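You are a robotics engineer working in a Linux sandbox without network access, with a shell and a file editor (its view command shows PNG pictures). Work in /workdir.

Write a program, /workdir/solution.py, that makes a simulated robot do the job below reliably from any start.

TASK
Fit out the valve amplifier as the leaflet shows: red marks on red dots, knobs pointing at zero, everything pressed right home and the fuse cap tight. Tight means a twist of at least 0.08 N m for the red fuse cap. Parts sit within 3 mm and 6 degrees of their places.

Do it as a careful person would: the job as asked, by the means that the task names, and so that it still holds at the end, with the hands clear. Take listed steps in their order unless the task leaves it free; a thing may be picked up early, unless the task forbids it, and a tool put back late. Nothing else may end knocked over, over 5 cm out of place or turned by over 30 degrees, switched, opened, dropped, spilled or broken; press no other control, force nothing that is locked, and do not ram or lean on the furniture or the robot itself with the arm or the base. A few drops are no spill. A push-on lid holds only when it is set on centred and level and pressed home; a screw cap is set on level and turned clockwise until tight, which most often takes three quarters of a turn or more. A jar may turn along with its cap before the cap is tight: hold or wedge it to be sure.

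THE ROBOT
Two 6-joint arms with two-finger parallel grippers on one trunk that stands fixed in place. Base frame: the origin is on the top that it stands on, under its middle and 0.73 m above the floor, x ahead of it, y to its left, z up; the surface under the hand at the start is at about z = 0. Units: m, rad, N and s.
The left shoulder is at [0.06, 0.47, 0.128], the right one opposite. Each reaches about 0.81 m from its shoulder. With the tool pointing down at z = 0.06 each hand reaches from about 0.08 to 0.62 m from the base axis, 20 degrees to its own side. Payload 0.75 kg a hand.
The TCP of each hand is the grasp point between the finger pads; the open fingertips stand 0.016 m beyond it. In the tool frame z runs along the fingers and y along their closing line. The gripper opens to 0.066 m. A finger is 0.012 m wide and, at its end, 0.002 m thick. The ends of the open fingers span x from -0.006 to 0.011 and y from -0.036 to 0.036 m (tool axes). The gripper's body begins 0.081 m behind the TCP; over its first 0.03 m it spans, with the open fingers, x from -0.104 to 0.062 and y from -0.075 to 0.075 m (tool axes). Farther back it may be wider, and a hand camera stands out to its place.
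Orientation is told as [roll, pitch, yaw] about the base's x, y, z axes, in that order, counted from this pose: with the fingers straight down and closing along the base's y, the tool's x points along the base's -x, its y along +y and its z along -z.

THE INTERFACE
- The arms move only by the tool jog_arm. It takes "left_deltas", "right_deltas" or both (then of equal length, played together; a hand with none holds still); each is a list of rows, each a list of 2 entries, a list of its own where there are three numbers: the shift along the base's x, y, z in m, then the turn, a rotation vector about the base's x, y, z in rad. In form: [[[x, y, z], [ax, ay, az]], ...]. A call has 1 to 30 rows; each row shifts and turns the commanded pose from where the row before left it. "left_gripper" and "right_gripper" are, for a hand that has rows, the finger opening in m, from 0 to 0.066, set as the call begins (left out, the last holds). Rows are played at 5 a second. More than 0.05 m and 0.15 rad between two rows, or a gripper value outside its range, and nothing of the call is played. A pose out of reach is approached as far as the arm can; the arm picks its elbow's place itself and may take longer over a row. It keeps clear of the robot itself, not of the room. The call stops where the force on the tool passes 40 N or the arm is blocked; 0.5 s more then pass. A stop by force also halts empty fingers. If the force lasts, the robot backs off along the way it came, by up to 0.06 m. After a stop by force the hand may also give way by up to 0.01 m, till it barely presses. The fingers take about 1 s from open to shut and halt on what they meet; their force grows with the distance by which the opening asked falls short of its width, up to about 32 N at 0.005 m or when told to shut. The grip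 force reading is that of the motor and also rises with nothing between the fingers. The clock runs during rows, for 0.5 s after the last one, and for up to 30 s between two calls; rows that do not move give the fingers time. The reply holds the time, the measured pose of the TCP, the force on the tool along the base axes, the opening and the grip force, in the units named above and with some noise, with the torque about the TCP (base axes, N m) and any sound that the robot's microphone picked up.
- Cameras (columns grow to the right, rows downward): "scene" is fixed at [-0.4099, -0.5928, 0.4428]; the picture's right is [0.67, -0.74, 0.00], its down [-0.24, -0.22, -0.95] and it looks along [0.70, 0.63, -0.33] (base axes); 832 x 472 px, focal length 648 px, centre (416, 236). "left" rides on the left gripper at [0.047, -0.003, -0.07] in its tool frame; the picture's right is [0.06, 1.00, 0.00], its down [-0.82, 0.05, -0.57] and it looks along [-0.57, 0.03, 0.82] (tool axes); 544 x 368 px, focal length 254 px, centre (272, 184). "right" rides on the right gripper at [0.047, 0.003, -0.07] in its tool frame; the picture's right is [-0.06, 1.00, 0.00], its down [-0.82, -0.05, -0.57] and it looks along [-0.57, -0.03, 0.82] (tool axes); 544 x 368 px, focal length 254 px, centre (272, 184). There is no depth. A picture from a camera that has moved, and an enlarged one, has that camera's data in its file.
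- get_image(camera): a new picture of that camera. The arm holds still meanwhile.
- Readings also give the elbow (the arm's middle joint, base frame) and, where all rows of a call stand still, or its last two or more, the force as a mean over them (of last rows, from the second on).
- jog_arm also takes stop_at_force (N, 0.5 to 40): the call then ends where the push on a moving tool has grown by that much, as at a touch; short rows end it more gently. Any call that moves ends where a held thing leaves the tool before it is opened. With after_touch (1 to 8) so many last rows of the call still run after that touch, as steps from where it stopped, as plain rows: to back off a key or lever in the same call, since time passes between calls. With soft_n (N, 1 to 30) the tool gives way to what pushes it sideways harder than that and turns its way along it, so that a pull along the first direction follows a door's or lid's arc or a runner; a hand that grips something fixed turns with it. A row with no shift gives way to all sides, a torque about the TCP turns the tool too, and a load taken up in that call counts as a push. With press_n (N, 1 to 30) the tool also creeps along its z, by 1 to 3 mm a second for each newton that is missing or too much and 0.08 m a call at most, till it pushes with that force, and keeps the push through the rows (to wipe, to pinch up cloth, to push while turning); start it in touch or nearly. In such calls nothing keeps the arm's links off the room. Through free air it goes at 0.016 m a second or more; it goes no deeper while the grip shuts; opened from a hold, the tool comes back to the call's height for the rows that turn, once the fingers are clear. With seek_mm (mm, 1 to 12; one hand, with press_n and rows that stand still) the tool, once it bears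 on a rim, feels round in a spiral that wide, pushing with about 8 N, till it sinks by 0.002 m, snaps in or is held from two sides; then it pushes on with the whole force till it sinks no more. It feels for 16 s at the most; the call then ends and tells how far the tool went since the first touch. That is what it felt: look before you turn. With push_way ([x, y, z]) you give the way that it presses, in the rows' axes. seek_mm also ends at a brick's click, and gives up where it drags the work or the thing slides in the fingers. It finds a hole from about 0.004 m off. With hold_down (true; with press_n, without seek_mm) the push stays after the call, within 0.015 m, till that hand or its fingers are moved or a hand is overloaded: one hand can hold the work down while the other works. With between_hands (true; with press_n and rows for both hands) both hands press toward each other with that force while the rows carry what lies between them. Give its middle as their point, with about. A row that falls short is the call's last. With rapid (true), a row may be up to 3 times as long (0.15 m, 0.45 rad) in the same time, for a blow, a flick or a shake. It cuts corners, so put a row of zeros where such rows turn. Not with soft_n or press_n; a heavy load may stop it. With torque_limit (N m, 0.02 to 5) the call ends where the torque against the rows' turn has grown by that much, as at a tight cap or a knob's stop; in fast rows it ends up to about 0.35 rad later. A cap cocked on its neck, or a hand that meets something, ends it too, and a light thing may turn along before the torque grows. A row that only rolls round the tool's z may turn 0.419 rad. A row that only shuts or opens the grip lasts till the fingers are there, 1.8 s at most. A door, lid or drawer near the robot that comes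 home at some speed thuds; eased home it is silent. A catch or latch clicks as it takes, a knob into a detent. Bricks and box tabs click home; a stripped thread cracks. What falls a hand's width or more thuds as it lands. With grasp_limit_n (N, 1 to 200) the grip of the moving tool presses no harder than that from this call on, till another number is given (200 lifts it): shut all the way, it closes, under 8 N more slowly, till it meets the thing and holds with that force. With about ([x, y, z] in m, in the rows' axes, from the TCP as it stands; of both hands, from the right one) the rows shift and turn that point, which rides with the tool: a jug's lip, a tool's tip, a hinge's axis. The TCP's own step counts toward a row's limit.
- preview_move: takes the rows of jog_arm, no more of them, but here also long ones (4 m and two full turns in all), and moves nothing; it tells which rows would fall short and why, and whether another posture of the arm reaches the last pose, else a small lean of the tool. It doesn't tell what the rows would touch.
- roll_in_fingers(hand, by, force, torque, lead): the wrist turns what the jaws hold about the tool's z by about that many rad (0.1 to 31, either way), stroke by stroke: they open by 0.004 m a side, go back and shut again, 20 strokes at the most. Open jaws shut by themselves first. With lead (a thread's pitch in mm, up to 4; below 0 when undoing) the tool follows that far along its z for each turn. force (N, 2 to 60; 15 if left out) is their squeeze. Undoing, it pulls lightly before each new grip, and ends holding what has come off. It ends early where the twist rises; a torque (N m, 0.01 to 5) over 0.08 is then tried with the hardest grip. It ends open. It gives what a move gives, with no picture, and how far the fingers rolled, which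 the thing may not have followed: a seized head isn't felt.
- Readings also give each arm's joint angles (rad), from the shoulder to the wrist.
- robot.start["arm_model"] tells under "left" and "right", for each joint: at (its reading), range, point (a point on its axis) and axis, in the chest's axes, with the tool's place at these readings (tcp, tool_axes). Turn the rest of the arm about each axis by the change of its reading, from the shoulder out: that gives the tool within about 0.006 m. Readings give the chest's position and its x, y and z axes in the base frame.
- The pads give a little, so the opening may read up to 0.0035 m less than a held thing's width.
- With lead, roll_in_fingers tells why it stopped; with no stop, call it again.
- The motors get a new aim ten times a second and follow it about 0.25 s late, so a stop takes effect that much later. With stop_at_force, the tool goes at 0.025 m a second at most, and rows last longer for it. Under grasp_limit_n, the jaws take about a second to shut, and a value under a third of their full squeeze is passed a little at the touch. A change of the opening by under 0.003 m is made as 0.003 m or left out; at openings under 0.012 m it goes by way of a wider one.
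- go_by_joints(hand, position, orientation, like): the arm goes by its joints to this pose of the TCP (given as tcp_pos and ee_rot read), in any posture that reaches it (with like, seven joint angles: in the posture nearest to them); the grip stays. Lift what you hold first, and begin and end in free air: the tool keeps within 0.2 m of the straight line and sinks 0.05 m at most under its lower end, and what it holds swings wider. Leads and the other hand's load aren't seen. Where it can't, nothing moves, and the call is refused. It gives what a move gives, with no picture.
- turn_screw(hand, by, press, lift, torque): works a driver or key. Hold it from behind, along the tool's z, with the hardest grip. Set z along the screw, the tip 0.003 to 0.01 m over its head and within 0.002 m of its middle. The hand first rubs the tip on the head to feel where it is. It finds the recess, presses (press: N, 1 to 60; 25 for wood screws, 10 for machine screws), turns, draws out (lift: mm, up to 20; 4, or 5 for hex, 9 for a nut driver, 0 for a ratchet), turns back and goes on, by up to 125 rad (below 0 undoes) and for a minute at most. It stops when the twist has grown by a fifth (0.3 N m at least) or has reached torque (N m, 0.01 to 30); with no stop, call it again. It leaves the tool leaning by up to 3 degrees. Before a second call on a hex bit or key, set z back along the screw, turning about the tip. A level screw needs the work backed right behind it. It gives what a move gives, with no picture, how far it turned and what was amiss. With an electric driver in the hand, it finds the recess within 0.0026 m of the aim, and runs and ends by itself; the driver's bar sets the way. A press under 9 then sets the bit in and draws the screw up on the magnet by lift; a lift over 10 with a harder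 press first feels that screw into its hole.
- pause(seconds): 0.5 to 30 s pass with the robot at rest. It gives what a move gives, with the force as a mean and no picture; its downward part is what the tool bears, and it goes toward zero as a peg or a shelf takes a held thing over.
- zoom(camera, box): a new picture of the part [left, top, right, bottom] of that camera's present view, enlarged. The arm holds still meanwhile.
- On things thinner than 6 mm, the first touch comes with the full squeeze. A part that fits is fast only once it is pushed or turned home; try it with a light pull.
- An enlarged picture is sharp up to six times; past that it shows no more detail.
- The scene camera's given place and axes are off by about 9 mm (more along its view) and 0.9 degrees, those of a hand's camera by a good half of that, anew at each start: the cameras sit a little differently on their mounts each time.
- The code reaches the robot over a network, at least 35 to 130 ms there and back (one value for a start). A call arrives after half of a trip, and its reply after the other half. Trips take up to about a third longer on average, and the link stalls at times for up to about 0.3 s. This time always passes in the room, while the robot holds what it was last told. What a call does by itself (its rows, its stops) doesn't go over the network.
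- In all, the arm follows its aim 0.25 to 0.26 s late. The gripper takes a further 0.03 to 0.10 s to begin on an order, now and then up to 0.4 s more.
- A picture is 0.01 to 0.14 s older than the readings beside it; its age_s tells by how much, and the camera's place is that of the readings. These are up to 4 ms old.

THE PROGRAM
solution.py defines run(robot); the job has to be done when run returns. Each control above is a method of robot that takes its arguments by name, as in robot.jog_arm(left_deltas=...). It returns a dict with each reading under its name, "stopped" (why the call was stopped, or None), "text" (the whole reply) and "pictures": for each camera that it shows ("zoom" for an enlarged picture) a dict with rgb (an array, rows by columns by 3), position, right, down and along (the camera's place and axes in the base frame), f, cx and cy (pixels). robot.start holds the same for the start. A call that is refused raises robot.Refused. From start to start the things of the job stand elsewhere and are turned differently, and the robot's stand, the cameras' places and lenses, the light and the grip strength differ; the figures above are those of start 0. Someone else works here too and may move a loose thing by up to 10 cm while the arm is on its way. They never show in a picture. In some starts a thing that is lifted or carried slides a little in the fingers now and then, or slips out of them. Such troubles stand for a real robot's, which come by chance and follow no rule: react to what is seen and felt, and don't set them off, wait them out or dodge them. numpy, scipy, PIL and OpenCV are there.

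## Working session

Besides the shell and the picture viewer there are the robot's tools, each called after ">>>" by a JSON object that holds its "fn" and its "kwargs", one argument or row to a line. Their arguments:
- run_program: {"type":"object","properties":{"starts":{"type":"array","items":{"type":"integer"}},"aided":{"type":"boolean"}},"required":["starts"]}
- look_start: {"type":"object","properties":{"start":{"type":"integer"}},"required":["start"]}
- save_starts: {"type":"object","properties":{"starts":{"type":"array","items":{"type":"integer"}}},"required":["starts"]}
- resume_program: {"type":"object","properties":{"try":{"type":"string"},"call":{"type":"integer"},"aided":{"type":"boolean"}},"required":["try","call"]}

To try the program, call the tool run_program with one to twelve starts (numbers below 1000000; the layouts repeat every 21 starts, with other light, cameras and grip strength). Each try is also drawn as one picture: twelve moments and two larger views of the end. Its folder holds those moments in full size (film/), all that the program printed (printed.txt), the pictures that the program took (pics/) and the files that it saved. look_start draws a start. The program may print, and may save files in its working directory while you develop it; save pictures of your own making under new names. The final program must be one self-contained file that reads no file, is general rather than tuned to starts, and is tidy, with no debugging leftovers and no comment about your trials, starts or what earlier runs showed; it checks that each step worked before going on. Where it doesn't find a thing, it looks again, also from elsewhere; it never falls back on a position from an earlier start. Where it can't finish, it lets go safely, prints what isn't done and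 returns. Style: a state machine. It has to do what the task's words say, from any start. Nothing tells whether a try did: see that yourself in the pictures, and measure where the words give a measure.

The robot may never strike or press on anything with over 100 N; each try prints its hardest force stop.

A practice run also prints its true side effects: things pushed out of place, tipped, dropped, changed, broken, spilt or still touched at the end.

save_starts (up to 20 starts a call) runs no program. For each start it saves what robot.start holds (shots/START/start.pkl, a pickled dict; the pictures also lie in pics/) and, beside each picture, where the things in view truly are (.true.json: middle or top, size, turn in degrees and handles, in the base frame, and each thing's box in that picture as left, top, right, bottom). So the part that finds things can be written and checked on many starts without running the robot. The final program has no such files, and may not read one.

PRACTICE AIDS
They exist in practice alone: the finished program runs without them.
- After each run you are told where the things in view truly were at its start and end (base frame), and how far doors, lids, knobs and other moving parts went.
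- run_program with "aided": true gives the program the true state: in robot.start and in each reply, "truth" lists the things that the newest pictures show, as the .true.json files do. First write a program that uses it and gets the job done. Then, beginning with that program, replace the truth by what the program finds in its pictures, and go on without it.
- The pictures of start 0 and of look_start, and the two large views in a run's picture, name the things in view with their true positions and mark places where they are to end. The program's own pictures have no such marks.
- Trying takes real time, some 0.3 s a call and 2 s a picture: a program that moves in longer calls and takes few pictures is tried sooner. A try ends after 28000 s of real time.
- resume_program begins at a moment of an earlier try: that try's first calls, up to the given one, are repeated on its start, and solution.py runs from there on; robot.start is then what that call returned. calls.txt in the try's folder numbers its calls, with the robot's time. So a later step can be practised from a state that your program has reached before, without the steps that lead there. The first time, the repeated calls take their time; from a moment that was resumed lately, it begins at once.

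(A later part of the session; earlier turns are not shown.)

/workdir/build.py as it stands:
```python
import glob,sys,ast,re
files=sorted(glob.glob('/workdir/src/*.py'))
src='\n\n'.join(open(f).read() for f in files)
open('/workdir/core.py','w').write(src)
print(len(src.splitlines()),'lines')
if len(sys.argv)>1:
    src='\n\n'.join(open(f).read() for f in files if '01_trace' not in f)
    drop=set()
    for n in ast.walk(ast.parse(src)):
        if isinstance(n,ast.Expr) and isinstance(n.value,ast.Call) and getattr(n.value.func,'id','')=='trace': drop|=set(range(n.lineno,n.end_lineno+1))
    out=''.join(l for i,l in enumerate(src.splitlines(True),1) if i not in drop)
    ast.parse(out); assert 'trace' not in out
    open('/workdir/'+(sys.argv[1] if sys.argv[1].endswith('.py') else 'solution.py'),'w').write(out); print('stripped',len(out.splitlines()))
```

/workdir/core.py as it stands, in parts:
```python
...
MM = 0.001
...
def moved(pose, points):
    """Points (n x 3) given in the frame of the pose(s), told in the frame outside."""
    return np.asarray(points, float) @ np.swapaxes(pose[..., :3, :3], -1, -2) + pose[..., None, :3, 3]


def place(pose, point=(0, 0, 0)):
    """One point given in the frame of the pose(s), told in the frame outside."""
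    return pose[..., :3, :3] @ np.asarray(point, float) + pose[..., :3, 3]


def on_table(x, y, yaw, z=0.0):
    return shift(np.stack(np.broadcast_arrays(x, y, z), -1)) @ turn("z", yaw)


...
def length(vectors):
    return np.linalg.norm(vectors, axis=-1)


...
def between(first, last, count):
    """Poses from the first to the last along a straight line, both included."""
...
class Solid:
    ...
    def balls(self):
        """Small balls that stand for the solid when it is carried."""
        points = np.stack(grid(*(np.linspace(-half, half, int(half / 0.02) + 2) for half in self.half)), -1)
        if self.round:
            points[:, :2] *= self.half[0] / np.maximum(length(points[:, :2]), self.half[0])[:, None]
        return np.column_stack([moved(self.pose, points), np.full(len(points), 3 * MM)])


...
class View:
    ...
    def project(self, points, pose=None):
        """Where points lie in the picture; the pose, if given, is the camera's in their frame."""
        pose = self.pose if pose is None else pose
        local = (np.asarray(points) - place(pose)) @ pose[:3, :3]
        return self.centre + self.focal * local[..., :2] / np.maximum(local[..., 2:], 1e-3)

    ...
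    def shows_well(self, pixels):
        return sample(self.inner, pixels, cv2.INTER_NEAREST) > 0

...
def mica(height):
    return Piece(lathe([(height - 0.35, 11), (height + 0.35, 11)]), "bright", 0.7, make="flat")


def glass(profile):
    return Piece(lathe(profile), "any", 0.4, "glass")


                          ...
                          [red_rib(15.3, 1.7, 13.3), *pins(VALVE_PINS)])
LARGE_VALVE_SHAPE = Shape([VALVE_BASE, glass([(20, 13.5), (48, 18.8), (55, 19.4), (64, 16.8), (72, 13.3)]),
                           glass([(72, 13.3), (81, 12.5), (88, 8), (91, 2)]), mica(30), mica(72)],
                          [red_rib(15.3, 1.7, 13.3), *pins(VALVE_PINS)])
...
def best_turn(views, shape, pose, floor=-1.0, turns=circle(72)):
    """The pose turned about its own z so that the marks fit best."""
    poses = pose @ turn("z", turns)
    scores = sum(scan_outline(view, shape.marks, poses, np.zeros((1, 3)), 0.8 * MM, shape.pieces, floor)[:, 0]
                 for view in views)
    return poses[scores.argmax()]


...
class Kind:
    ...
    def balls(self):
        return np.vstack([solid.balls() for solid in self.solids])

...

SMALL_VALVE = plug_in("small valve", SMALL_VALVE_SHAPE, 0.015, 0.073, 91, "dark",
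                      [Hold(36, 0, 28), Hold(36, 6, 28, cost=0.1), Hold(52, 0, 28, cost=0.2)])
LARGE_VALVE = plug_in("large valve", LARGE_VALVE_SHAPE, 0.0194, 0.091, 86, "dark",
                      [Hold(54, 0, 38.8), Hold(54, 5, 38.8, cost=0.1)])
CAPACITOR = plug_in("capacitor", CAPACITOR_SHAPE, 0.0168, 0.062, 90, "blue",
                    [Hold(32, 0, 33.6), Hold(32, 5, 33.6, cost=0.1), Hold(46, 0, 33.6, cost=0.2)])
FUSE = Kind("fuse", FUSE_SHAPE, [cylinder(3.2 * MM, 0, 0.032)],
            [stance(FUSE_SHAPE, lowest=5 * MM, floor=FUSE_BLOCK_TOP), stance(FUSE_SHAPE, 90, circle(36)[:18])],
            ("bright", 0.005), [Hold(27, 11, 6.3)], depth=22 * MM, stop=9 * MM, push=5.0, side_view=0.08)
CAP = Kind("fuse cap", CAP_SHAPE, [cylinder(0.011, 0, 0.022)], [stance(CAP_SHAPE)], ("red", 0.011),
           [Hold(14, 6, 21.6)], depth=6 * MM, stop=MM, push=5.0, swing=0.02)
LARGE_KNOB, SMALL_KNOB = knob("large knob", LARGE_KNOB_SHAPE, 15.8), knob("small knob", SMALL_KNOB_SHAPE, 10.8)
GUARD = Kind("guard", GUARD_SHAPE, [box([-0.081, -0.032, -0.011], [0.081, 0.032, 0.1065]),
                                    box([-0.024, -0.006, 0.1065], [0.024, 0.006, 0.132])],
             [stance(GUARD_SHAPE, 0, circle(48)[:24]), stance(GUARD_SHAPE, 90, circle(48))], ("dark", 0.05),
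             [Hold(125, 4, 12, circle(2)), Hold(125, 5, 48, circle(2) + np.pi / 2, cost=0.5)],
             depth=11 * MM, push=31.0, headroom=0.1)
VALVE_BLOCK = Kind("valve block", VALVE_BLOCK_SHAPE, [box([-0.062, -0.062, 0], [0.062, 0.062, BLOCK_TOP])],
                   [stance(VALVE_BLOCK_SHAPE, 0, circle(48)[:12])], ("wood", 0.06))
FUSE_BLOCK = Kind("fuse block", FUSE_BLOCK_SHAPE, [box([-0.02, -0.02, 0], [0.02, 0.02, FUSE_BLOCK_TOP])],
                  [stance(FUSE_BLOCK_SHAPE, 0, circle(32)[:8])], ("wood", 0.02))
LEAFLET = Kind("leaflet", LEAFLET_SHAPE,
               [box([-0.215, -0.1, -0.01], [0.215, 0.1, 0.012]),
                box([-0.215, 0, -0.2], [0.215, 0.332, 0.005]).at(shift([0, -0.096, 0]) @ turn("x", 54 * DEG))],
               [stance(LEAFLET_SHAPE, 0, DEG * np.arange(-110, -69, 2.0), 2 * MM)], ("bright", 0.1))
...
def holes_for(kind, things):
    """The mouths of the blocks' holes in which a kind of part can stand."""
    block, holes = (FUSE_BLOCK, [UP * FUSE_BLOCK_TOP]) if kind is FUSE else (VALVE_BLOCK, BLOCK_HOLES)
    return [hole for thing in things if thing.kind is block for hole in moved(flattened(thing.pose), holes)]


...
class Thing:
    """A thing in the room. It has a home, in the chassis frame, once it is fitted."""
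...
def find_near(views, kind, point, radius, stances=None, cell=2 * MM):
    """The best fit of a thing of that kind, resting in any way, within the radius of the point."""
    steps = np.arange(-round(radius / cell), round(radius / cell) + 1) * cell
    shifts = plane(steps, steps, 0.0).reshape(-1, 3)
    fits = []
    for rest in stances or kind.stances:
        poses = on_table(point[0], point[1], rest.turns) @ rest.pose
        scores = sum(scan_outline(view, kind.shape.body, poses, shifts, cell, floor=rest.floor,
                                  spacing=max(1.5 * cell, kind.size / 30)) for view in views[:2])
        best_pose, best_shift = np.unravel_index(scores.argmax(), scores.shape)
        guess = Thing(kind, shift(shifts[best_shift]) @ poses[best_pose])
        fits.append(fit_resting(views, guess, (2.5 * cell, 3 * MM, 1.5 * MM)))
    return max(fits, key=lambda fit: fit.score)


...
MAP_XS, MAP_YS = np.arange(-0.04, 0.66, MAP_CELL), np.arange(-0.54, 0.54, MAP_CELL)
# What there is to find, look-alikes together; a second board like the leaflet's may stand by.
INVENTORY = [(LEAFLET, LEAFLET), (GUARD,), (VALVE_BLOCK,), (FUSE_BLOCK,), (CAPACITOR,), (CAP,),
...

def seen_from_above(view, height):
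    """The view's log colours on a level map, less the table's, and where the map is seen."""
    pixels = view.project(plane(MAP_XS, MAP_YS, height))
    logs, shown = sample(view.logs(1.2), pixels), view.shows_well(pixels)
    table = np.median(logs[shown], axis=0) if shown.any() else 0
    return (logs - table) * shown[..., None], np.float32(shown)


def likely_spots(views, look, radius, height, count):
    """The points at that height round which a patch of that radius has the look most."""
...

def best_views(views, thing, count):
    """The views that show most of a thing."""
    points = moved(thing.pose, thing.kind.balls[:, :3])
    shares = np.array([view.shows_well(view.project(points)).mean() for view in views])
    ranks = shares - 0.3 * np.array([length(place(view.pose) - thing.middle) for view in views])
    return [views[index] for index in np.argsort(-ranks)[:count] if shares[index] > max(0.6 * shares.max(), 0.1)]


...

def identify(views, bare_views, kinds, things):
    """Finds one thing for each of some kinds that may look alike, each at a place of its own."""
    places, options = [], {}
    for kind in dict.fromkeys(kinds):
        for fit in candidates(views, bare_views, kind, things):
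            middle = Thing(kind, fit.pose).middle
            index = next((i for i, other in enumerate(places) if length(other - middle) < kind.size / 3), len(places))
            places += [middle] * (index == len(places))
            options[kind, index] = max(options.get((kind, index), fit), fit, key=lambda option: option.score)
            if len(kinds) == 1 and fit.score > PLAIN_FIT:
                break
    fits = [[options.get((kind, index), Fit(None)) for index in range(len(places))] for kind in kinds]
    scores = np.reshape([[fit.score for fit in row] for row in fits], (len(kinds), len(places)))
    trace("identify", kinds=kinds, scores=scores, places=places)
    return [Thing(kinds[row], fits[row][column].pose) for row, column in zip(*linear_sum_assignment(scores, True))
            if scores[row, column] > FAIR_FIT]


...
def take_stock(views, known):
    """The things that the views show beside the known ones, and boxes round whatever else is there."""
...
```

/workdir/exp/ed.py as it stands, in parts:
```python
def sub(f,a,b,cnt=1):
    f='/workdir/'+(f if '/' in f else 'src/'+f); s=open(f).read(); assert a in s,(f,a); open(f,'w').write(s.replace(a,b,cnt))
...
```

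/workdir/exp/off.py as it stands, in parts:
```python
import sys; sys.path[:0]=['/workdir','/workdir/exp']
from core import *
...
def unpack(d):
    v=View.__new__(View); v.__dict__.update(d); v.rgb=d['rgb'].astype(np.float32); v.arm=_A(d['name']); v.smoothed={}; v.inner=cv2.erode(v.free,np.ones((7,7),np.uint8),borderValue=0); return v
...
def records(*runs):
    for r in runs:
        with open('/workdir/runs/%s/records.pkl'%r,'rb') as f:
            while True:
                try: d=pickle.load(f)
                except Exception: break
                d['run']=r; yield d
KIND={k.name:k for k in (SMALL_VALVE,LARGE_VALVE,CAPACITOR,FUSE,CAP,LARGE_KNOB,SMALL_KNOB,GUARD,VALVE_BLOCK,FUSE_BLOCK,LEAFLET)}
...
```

```bash
cd /workdir && python3 - <<'E'
import sys; sys.path.insert(0,'exp')
from ed import *
sub('54_shapes.py','glass([(20, 13.5), (48, 18.8), (55, 19.4), (64, 16.8), (72, 13.3)])','glass([(20, 14.3), (47, 18.8), (55, 19.4), (64, 16.8), (72, 13)])')
sub('54_shapes.py','glass([(72, 13.3), (81, 12.5), (88, 8), (91, 2)]), mica(30)','glass([(72, 13), (81, 12.5), (88, 8), (90, 2)]), mica(31)')
sub('62_examining.py','for view in views[:2])','for view in views)')
between('64_finding.py','# What there is to find','\n\n\ndef seen_from_above','''# What there is to find, look-alikes together. The leaflet leans on a board at the table's far side.
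INVENTORY = [(LEAFLET,), (GUARD,), (VALVE_BLOCK,), (FUSE_BLOCK,), (CAPACITOR,), (CAP,),
             (LARGE_KNOB, SMALL_KNOB), (SMALL_VALVE, SMALL_VALVE, LARGE_VALVE), (FUSE,)]
FAR_SIDE = np.array([[0.6, y, 0] for y in (0.05, -0.15, 0.25)])''')
between('64_finding.py','def best_views','def identify','''def best_views(views, thing):
    """The views that show most of a thing."""
    points = moved(thing.pose, thing.kind.balls[:, :3])
    shares = np.array([view.shows_well(view.project(points)).mean() for view in views])
    ranks = shares - 0.3 * np.array([length(place(view.pose) - thing.middle) for view in views])
    count, least = (len(views), 0.02) if thing.kind is LEAFLET else (3, max(0.6 * shares.max(), 0.1))
    return [views[index] for index in np.argsort(-ranks)[:count] if shares[index] > least]


def candidates(views, bare_views, kind, things):
    """Yields fits of a kind of thing wherever there may be one: in a block, or at a likely spot."""
    guesses = []
    for rest in kind.stances:
        if rest.floor > 0:
            guesses += [(0, hole, rest, 4 * MM, views) for hole in holes_for(kind, things)]
        else:
            height = place(rest.pose, kind.shape.middle)[2]
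            spots = FAR_SIDE if kind is LEAFLET else likely_spots(bare_views, *kind.spot, height, 4 if kind.size > 0.15 else 9)
            guesses += [(rank, spot, rest, 0.008 + kind.size / 4, bare_views) for rank, spot in enumerate(spots)]
    for _, point, rest, radius, usable in sorted(guesses, key=lambda guess: guess[0]):
        near = best_views(usable, Thing(kind, on_table(*point[:2], 0) @ rest.pose))
        if near:
            yield find_near(near, kind, point, radius, [rest], max(2.5 * MM, radius / 12))


''')
E
python3 build.py; cat > exp/s1.py <<'E'
import sys; sys.path[:0]=['/workdir','/workdir/exp']
from off import *
import core, h2
SC=[]
core.trace=lambda tag,**k: SC.append('%s%s'%(k['kinds'][0].name[-5:],np.sort(k['scores'],1)[:,::-1][:,:len(k['kinds'])+1].round(2).tolist())) if tag=='identify' else None
runs=[r.split('/')[-1] for a in sys.argv[1].split(',') for r in sorted(glob.glob('/workdir/runs/'+a+'*'))]
for run in runs:
  T={}; n=-1
  for d in records(run):
    for k,v in d['truth'].items():
        old=T.get(k,[]); T[k]=v if k!='small valve' else v+[o for o in old if all(length(np.subtract(o['centre'],t['centre']))>0.004 for t in v)][:3]
    if d['tag']!='survey': continue
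    n+=1
    if len(sys.argv)>2 and n>=int(sys.argv[2]): break
    V=[unpack(p) for p in d['views']]; known=[Thing(KIND[k],p,h) for k,p,h in d['things'] if h is not None]
    t0=time.time(); SC.clear(); things,cl=take_stock(V,known); o=[]
    for th in things[len(known):]:
        c=[length(th.middle-t['centre'])*1000 for t in T.get(h2.TRUE[th.kind.name],[])]
        if not c or min(c)>13: o.append('%s off %.0f'%(th.kind.name,min(c+[999])))
    ks=[t.kind for t in things]; W=[k for g in INVENTORY for k in g]
    o+=['NO '+k.name for k in set(W) if ks.count(k)<W.count(k)]
    print(run,n,'%.0fs'%(time.time()-t0),len(cl),o,' '.join(SC) if o else '',flush=True)
E
export OMP_NUM_THREADS=1; (timeout 560 python3 exp/s1.py 025_start22,025_start26 > /tmp/a.txt &  timeout 560 python3 exp/s1.py 025_start23,025_start25 > /tmp/b.txt; wait); cat /tmp/a.txt /tmp/b.txt | sed 's/, /,/g; s/0\././g' | cut -c1-420
```

```text
2556 lines
025_start22 0 18s 15 ['NO small knob'] aflet[[.68]] guard[[.64,.13]] block[[.52]] block[[.61,.1]] citor[[.73,.22]] e cap[[.81]]  knob[[.52,.21,.17],[.25,.19,.18]] valve[[.49,.49,.35,.31],[.49,.49,.35,.31],[.5,.44,.32,.27]] fuse[[.54]]
025_start22 1 19s 18 ['leaflet off 185','small valve off 153','large valve off 291','NO small knob'] aflet[[.55,.17]] guard[[.58]] block[[.56]] block[[.68,.12]] citor[[.68,.22]] e cap[[.68]]  knob[[.49,.24,.22],[.25,.23,.22]] valve[[.5,.44,.38,.29],[.5,.44,.38,.29],[.41,.38,.36,.27]] fuse[[.53]]
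025_start22 2 13s 13 ['fuse off 436','NO small knob'] aflet[[.64]] guard[[.63,.07]] block[[.56]] block[[.56,.12]] citor[[.67,.18]] e cap[[.63]]  knob[[.47,.26,.21],[.23,.21,.2]] valve[[.49,.49,.45,.28],[.49,.49,.45,.28],[.51,.38,.35,.3]] fuse[[.59,.46]]
025_start26 0 17s 7 [] 
025_start26 1 20s 15 [] 
025_start23 0 15s 6 ['small valve off 150','large valve off 293','NO small knob'] aflet[[.56]] guard[[.58,.1]] block[[.55]] block[[.68,.12]] citor[[.69,.12]] e cap[[.76]]  knob[[.46,.2,.18],[.22,.19,.18]] valve[[.53,.52,.45,.43],[.53,.52,.45,.43],[.48,.41,.38,.31]] fuse[[.63]]
025_start23 1 15s 7 ['NO small knob','NO large knob'] aflet[[.57]] guard[[.6,.18]] block[[.55]] block[[.67,.11]] citor[[.58,.12]] e cap[[.76]]  knob[[.35,.3,.25],[.23,.23,.23]] valve[[.63,.6,.48,.46],[.63,.6,.48,.46],[.51,.49,.45,.42]] fuse[[.63]]
025_start23 2 15s 10 [] 
025_start23 3 13s 9 ['small valve off 115','NO small knob'] aflet[[.59]] guard[[.62]] block[[.47,.07]] block[[.68,.13]] citor[[.57,.15]] e cap[[.64]]  knob[[.41,.19,.19],[.2,.2,.19]] valve[[.58,.49,.45,.33],[.58,.49,.45,.33],[.49,.43,.29,.29]] fuse[[.62]]
025_start23 4 27s 11 ['large valve off 322','NO small knob'] aflet[[.65]] guard[[.46,.29]] block[[.54]] block[[.67,.12]] citor[[.62,.21]] e cap[[.67]]  knob[[.37,.21,.16],[.22,.21,.19]] valve[[.58,.5,.39,.34],[.58,.5,.39,.34],[.49,.38,.36,.3]] fuse[[.6]]
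025_start23 5 11s 5 ['NO small knob'] aflet[[.55,.22]] guard[[.62,.18]] block[[.5]] block[[.68,.14]] citor[[.58,.16]] e cap[[.71]]  knob[[.46,.25,.21],[.24,.24,.23]] valve[[.5,.34]] fuse[[.69]]
025_start23 6 21s 11 ['large valve off 347','NO small knob'] aflet[[.71]] guard[[.48,.17]] block[[.51]] block[[.57,.11]] citor[[.66,.15]] e cap[[.72]]  knob[[.54,.22,.22],[.22,.22,.2]] valve[[.38,.37]] fuse[[.58]]
025_start23 7 9s 22 ['leaflet off 171','NO small knob'] aflet[[.41,.2]] guard[[.57]] block[[.61]] block[[.63,.16]] citor[[.45,.2]] e cap[[.63]]  knob[[.42,.24,.21],[.22,.22,.21]] valve[[.43,.38]] fuse[[.68]]
025_start25 0 13s 10 ['capacitor off 23'] aflet[[.53]] guard[[.63]] block[[.59]] block[[.75,.13]] citor[[.44,.21]] e cap[[.68]]  knob[[.59,.25,.23],[.57,.26,.22]] valve[[.54,.53,.45,.42],[.54,.53,.45,.42],[.59,.47,.38,.37]] fuse[[.72]]
025_start25 1 9s 10 [] Traceback (most recent call last):
  File "/workdir/exp/s1.py", line 16, in <module>
    t0=time.time(); SC.clear(); things,cl=take_stock(V,known); o=[]
                                          ~~~~~~~~~~^^^^^^^^^
  File "/workdir/core.py", line 1599, in take_stock
    found = identify(views, bare_views, kinds, things) if kinds else []
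            ~~~~~~~~^^^^^^^^^^^^^^^^^^^^^^^^^^^^^^^^^^
  File "/workdir/core.py", line 1562, in identify
    for fit in candidates(views, bare_views, kind, things):
               ~~~~~~~~~~^^^^^^^^^^^^^^^^^^^^^^^^^^^^^^^^^
  File "/workdir/core.py", line 1555, in candidates
    yield find_near(near, kind, point, radius, [rest], max(2.5 * MM, radius / 12))
          ~~~~~~~~~^^^^^^^^^^^^^^^^^^^^^^^^^^^^^^^^^^^^^^^^^^^^^^^^^^^^^^^^^^^^^^^
  File "/workdir/core.py", line 1475, in find_near
    fits.append(fit_resting(views, guess, (2.5 * cell, 3 * MM, 1.5 * MM)))
                ~~~~~~~~~~~^^^^^^^^^^^^^^^^^^^^^^^^^^^^^^^^^^^^^^^^^^^^^^
  File "/workdir/core.py", line 1460, in fit_resting
    return fit_outlines(views, shape.pieces if marks else shape.body, thing.pose, frame,
                        [slack, slack, 1.2 * MM, *tumble, spin], reaches, floor_under(thing))
  File "/workdir/core.py", line 1131, in fit_outlines
    offsets, strengths, slopes, owners, noise = map(np.concatenate, zip(*rows))
    ^^^^^^^^^^^^^^^^^^^^^^^^^^^^^^^^^^^^^^^^^
ValueError: all the input array dimensions except for the concatenation axis must match exactly, but along dimension 1, the array at index 0 has size 5 and the array at index 1 has size 3
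```

```bash
cd /workdir && wc -l src/*.py
```

```text
    34 src/00_head.py
     2 src/01_trace.py
   104 src/10_geometry.py
    59 src/20_kinematics.py
   280 src/30_arm.py
   168 src/40_space.py
    97 src/50_view.py
   149 src/52_chassis.py
   117 src/54_shapes.py
   146 src/56_fitting.py
   194 src/58_things.py
    60 src/60_looking.py
    61 src/62_examining.py
   105 src/64_finding.py
   178 src/70_cell.py
   121 src/74_planning.py
   140 src/80_handling.py
   204 src/84_inserting.py
    77 src/86_screwing.py
   222 src/90_job.py
  2518 total
```

```bash
cd /workdir && cat src/00_head.py src/10_geometry.py src/30_arm.py
```

```text
"""Fits out the valve amplifier: valves, capacitor, fuse, fuse cap, knobs and guard.

Units are m, rad, N and s unless a name or a comment says otherwise. A pose is a 4 x 4 matrix.
"""
import copy
import itertools
from dataclasses import dataclass, field
from enum import Enum, auto
from functools import cached_property, partial

import cv2
import numpy as np
from scipy.optimize import least_squares, linear_sum_assignment
from scipy.spatial import ConvexHull
from scipy.spatial.transform import Rotation

MM = 0.001
DEG = np.pi / 180
UP = np.array([0.0, 0.0, 1.0])


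class Setback(Exception):
    """A step did not work; the message says how that showed."""


class NoWay(Setback):
    """An arm has not moved, since there is no free way to its goal."""


class Missing(Setback):
    """A thing is not where it was."""

    def __init__(self, thing):
        super().__init__(f"the {thing.kind.name} is not where it was")
# ------------------------------------------------------------------------------------------------
# Geometry
# ------------------------------------------------------------------------------------------------

def shift(vector):
    """The pose(s) that move by a vector."""
    vector = np.asarray(vector, float)
    pose = np.zeros(vector.shape[:-1] + (4, 4)) + np.eye(4)
    pose[..., :3, 3] = vector
    return pose


def turn(axis, angle):
    """The pose(s) that turn about the axis 'x', 'y' or 'z'."""
    angle = np.asarray(angle, float)
    i, j = {"x": (1, 2), "y": (2, 0), "z": (0, 1)}[axis]
    pose = np.zeros(angle.shape + (4, 4)) + np.eye(4)
    pose[..., i, i] = pose[..., j, j] = np.cos(angle)
    pose[..., j, i] = np.sin(angle)
    pose[..., i, j] = -np.sin(angle)
    return pose


def motion(vector):
    """The pose for six numbers: a shift, then a rotation vector."""
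    pose = shift(vector[:3])
    pose[:3, :3] = cv2.Rodrigues(np.array(vector[3:6], float))[0]
    return pose


def rotation_vector(pose):
    return Rotation.from_matrix(pose[..., :3, :3]).as_rotvec()


def numbers(pose):
    """The six numbers of a pose; undoes motion()."""
    return np.concatenate([pose[..., :3, 3], rotation_vector(pose)], -1)


def inverse(pose):
    return np.linalg.inv(pose)


def moved(pose, points):
    """Points (n x 3) given in the frame of the pose(s), told in the frame outside."""
    return np.asarray(points, float) @ np.swapaxes(pose[..., :3, :3], -1, -2) + pose[..., None, :3, 3]


def place(pose, point=(0, 0, 0)):
    """One point given in the frame of the pose(s), told in the frame outside."""
    return pose[..., :3, :3] @ np.asarray(point, float) + pose[..., :3, 3]


def on_table(x, y, yaw, z=0.0):
    return shift(np.stack(np.broadcast_arrays(x, y, z), -1)) @ turn("z", yaw)


def heading(pose):
    """The direction of a pose's x axis, seen from above."""
    return np.arctan2(pose[..., 1, 0], pose[..., 0, 0])


def flattened(pose):
    return on_table(pose[0, 3], pose[1, 3], heading(pose))


def lean(pose):
    """The angle between a pose's z axis and the upright."""
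    return np.arccos(np.clip(pose[..., 2, 2], -1, 1))


def wrapped(angle):
    return (angle + np.pi) % (2 * np.pi) - np.pi


def length(vectors):
    return np.linalg.norm(vectors, axis=-1)


def unit(vectors):
    return vectors / (length(vectors)[..., None] + 1e-12)


def grid(*axes):
    """All combinations of the values, one array for each list of values."""
    return [values.ravel() for values in np.meshgrid(*axes, indexing="ij")]


def circle(count):
    return np.arange(count) * 2 * np.pi / count


def between(first, last, count):
    """Poses from the first to the last along a straight line, both included."""
    share = np.linspace(0, 1, count)[:, None]
    poses = shift(place(first) + share * (place(last) - place(first)))
    swing = rotation_vector(last @ inverse(first))
    poses[:, :3, :3] = Rotation.from_rotvec(share * swing).as_matrix() @ first[:3, :3]
    return poses


def pointing(azimuth, tilt, roll):
    """Tool orientation(s): the fingers lean from straight down toward the azimuth, then roll."""
    return turn("z", azimuth) @ turn("y", np.pi - np.asarray(tilt)) @ turn("z", roll)
# ------------------------------------------------------------------------------------------------
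# One arm with its gripper and camera. The joints are soft and stick, so every move leads the
# motors' aim by the sag and the friction, and exact moves are corrected on the readings.
# ------------------------------------------------------------------------------------------------

WIDE_OPEN = 0.066
STAND_OFF = 0.06
STICKING = np.array([4.0, 9.0, 7.5, 3.0, 3.5, 5.0]) * 1e-3
COMPLIANCE = np.array([6.5, 5.0, 5.0, 8.0, 10.0, 60.0]) * 1e-3
SAG_PER_LEVER = np.array([[0, 25, 0, 0, 0, 0], [0, 32, 37, 0, 0, 0], [0, 0, 0, 88, 60, 0]]) * 1e-3
ROW_SHIFT, ROW_TURN, ROWS_PER_CALL = 0.046, 0.138, 30
MOST_FORCE = 34.0
STILL_ROW = [[0.0, 0.0, 0.0], [0.0, 0.0, 0.0]]


def camera_pose(picture):
    left, _, right = np.linalg.svd(np.array([picture[key] for key in ("right", "down", "along")]).T)
    pose = shift(picture["position"])
    pose[:3, :3] = left @ right
    return pose


class Link:
    """The robot's controls, with the newest readings and the count of parts heard to snap home."""

    def __init__(self, robot):
        self.robot = robot
        self.readings = robot.start
        self.snaps = 0

    def call(self, control, **arguments):
        try:
            reply = getattr(self.robot, control)(**arguments)
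        except self.robot.Refused as refusal:
            raise Setback(f"{control} was refused: {refusal}") from refusal
        if "left_tcp_pos" in reply:
            self.readings = reply
        self.snaps += ("snap" in str(reply.get("heard"))) - ("pop" in str(reply.get("heard")))
        return reply


class Arm:
    def __init__(self, link, name):
        self.link, self.name, self.side = link, name, SIDES[name]
        self.offsets = np.zeros(6)
        self.lead = np.zeros(6)
        self.gap = WIDE_OPEN
        self.held = self.grip = None
        self.refused = []
        picture = link.robot.start["pictures"][name]
        self.mount = self.given_mount = inverse(self.read_pose()) @ camera_pose(picture)
        self.size = np.array(picture["rgb"].shape[1::-1])
        self.focal = picture["f"]

    # Readings

    def reading(self, key):
        return np.array(self.link.readings[f"{self.name}_{key}"], float)

    def read_pose(self):
        pose = shift(self.reading("tcp_pos"))
        pose[:3, :3] = Rotation.from_euler("xyz", self.reading("ee_rot")).as_matrix()
        return pose @ turn("y", np.pi)

    def read_joints(self):
        """The motors' angles; the tool's pose gives them with more digits than their own reading."""
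        rough = self.reading("joint angles")[[0, 1, 3, 4, 5, 6]] * [-self.side, 1, 1, -self.side, 1, -self.side]
        fine = solve_joints(self.side, self.read_pose(), 1 if rough[4] >= 0 else -1)
        return fine if np.all(np.abs(fine - rough) < 0.01) else rough

    @property
    def joints(self):
        return self.read_joints() + self.offsets

    @property
    def tool(self):
        return tool_pose(self.side, self.joints)

    @property
    def opening(self):
        return float(self.reading("opening"))

    # What it holds

    def carried(self):
        """The held thing, with its pose brought up to date."""
        self.held.pose = self.tool @ inverse(self.grip.pose)
        return self.held

    @property
    def load(self):
        """The held thing as balls in the tool's frame."""
        return None if self.held is None else np.column_stack(placed_balls(inverse(self.grip.pose), self.held.kind.balls))

    def has_lost_hold(self):
        return self.held is not None and self.opening < max(self.grip.width - 0.012, 1.2 * MM)

    # Reach

    def solve(self, tools, margin=0.0):
        """The joints for tool pose(s), NaN where out of reach or within the margin of a limit."""
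        joints = solve_joints(self.side, tools)
        return np.where(self.leeway(joints)[..., None] >= margin, joints, np.nan)

    def leeway(self, joints):
        """How far the joints are from their limits and from postures that the robot has refused."""
        motors = joints - self.offsets
        return np.min([np.minimum(motors - JOINT_LOW, JOINT_HIGH - motors).min(-1),
                       *(length(joints - posture) - 0.15 for posture in self.refused)], 0)

    def within_range(self, joints):
        return np.clip(joints, JOINT_LOW + self.offsets + 0.1, JOINT_HIGH + self.offsets - 0.1)

    # Motion

    def sag(self, joints):
        frames = link_poses(self.side, joints)
        masses = place(frames[2]), place(frames[3]), place(frames[5], UP * HAND / 2)
        return -sum(per_lever * jacobian(self.side, joints, point)[..., 2, :]
                    for per_lever, point in zip(SAG_PER_LEVER, masses))

    def aim_for(self, joints, lead):
        return tool_pose(self.side, joints - self.offsets - self.sag(joints) + lead)

    def plan_rows(self, path, pace):
        """Rows that run through the joint path, easing in and out, and the aim's lead at their end."""
        path = np.vstack([self.joints, path])
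        steps = np.maximum(1, np.ceil(np.abs(np.diff(path, axis=0)).max(1) / 0.02)).astype(int)
        dense = np.vstack([np.linspace(a, b, n, endpoint=False) for a, b, n in zip(path, path[1:], steps)]
                          + [path[-1]])
        leads = [self.lead]
        for step in np.diff(dense, axis=0):
            leads.append(np.clip(leads[-1] + 4 * step, -STICKING, STICKING))
        aims = self.aim_for(dense, np.array(leads))
        effort = np.maximum(length(np.diff(place(aims), axis=0)) / ROW_SHIFT,
                            length(rotation_vector(aims[1:] @ inverse(aims[:-1]))) / ROW_TURN)
        effort = np.maximum(effort, np.abs(np.diff(dense, axis=0)).max(1) / 0.25)
        progress = np.concatenate([[0], np.cumsum(effort + 1e-9)])
        speeds = np.ones(int(progress[-1] / pace + 2.0))
        speeds[[0, -1]] = 0.5
        marks = np.concatenate([[0], np.cumsum(speeds)]) * progress[-1] / speeds.sum()
        table = np.hstack([dense, leads])
        samples = np.array([np.interp(marks, progress, column) for column in table.T]).T
        return self.rows_through(self.aim_for(samples[:, :6], samples[:, 6:])), leads[-1]

    @staticmethod
    def rows_through(aims):
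        shifts = np.diff(place(aims), axis=0)
        turns = rotation_vector(aims[1:] @ inverse(aims[:-1]))
        return [[a.tolist(), b.tolist()] for a, b in zip(shifts, turns)]

    def jog(self, rows, gap=None, **options):
        if gap is not None:
            self.gap = float(np.clip(gap, 0, WIDE_OPEN))
            options[f"{self.name}_gripper"] = self.gap
        return self.link.call("jog_arm", **{f"{self.name}_deltas": rows}, **options)

    def can_follow(self, path):
        """Whether the robot's own check lets the whole path through."""
        rows, _ = self.plan_rows(path, 1.0)
        merged = []
        for chunk in np.array_split(np.array(rows), min(len(rows), ROWS_PER_CALL)):
            swing = np.eye(4)
            for vector in chunk[:, 1]:
                swing = motion([0, 0, 0, *vector]) @ swing
            merged.append([chunk[:, 0].sum(0).tolist(), rotation_vector(swing).tolist()])
        reply = self.link.call("preview_move", **{f"{self.name}_deltas": merged})
        return "fall short" not in reply["text"]

    def follow(self, path, pace=1.0, gap=None):
        """Runs through a joint path; a stop or a row that falls short is a setback."""
        rows, self.lead = self.plan_rows(path, pace)
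        for first in range(0, len(rows), ROWS_PER_CALL):
            reply = self.jog(rows[first:first + ROWS_PER_CALL], gap)
            if reply["stopped"] or "out of reach" in reply["text"]:
                self.lead = np.zeros(6)
                raise Setback(f"the {self.name} arm was held up: {reply['stopped'] or 'out of reach'}")

    def reach(self, tools):
        """The joints for tool pose(s) that have to be in reach."""
        joints = self.solve(tools, margin=-0.012)
        if not np.isfinite(joints).all():
            raise Setback(f"the {self.name} arm cannot reach that far")
        return joints

    def line(self, tool, pace=0.25, gap=None):
        """Takes the tool along a straight line."""
        self.follow(self.reach(between(self.tool, tool, 8)[1:]), pace, gap)

    def back_off(self, way, distance=STAND_OFF):
        """Takes the tool that way, as far as is in reach."""
        joints = self.solve(shift(np.linspace(0, distance, 9)[1:, None] * way) @ self.tool, margin=-0.012)
        path = list(itertools.takewhile(lambda posture: np.isfinite(posture[0]), joints))
        if path:
            self.follow(path, 0.2)

    def rates(self, joints, way):
        """How fast the joints turn (rad/m) while the tool goes that way."""
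        return np.linalg.solve(jacobian(self.side, joints, place(tool_pose(self.side, joints))), [*way, 0, 0, 0])

    def lead_along(self, joints, way):
        """The lead that keeps the joints going while the tool goes that way."""
        return STICKING * np.clip(self.rates(joints, way) / 0.3, -1, 1)

    def settle(self, target, onward, point=(0, 0, 0), tolerance=0.7 * MM, tries=4):
        """Brings a point of the tool's frame to where the target pose puts it.

        Each try backs off a little and comes in again the way that the tool is to go on, so the
        joints stick alike each time and the error that was read can be taken off.
        """
        goal = self.reach(target)
        sweep = np.where(self.rates(goal, onward) < 0, -1, 1) * STICKING * np.array([[-2], [-2], [-0.8], [0.1], [0.7], [1], [1]])
        for attempt in range(tries):
            miss = place(self.tool, point) - place(target, point)
            miss -= 0.6 * onward * (miss @ onward)
            if length(miss) < tolerance:
                break
            start, aims = self.aim_for(self.joints, self.lead), self.aim_for(goal, sweep)
            self.jog(self.rows_through(np.concatenate([between(start, aims[0], 3)[:-1], aims])))
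            self.lead = sweep[-1]

    def push(self, target, way, point, limit):
        """Takes a point of the tool's frame along the way to where the target pose puts it.

        Where it is held up, the aim is led by as much as the soft joints give under a force along
        the way alone, till something snaps home or the force has grown by limit(distance left).
        Returns the distance left.
        """
        aim, force, felt, snaps = self.aim_for(self.joints, self.lead), 0.0, [], self.link.snaps
        left = (place(target, point) - place(self.tool, point)) @ way
        while left > 0.6 * MM:
            pose = shift(-way * max(left - 2.5 * MM, 0)) @ target
            goal = self.reach(pose)
            torques = jacobian(self.side, goal, place(pose, point))[:3].T @ way * force
            aim, last = self.aim_for(goal, self.lead_along(goal, way) + COMPLIANCE * torques), aim
            reply = self.jog(self.rows_through(between(last, aim, 3)))
            left, before = (place(target, point) - place(self.tool, point)) @ way, left
            felt.append(-self.reading("wrist_force") @ way)
            trace("push", arm=self, force=force, left=left, miss=numbers(inverse(shift(place(target, point))) @ self.tool @ inverse(target) @ shift(place(target, point))), reply=reply)
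            if reply["stopped"]:
                self.lead = np.zeros(6)
                return left
            if before - left < MM:
                most = min(min(felt[:2]) + limit(left), MOST_FORCE)
                if self.link.snaps > snaps or felt[-1] > most or force > limit(left) + 6:
                    break
                force += 2.5
            elif before - left > 4 * MM:
                force = max(force - 2.5, 0.0)
        self.lead = solve_joints(self.side, aim) - self.read_joints() + self.sag(self.joints)
        return left

    def relax(self, way):
        """Takes the force off after a push."""
        lead = self.lead_along(self.joints, way) / 2
        self.jog(self.rows_through(between(self.aim_for(self.joints, self.lead), self.aim_for(self.joints, lead), 4)))
        self.lead = lead

    def set_gap(self, gap, **options):
        return self.jog([STILL_ROW] * 4, gap, **options)

    # Camera

    def look(self, points=None, margin=0.0):
        """A picture, enlarged round the points if there are any."""
        if points is None:
            return View(self.link.call("get_image", camera=self.name)["pictures"][self.name], self)
        local = moved(inverse(self.tool @ self.mount), points)
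        depth = np.maximum(local[:, 2:], 0.02)
        pixels = self.size / 2 + self.focal * local[:, :2] / depth
        room = self.focal * margin / depth
        low = np.clip((pixels - room).min(0), 0, self.size)
        high = np.clip((pixels + room).max(0), 0, self.size)
        share = np.clip(((high - low) / self.size).max(), 1 / 5, 1)
        if share > 0.9:
            return self.look()
        half = self.size * share / 2
        middle = np.clip((low + high) / 2, half, self.size - half)
        box = np.round([*(middle - half), *(middle + half)]).astype(int).tolist()
        return View(self.link.call("zoom", camera=self.name, box=box)["pictures"]["zoom"], self)
```

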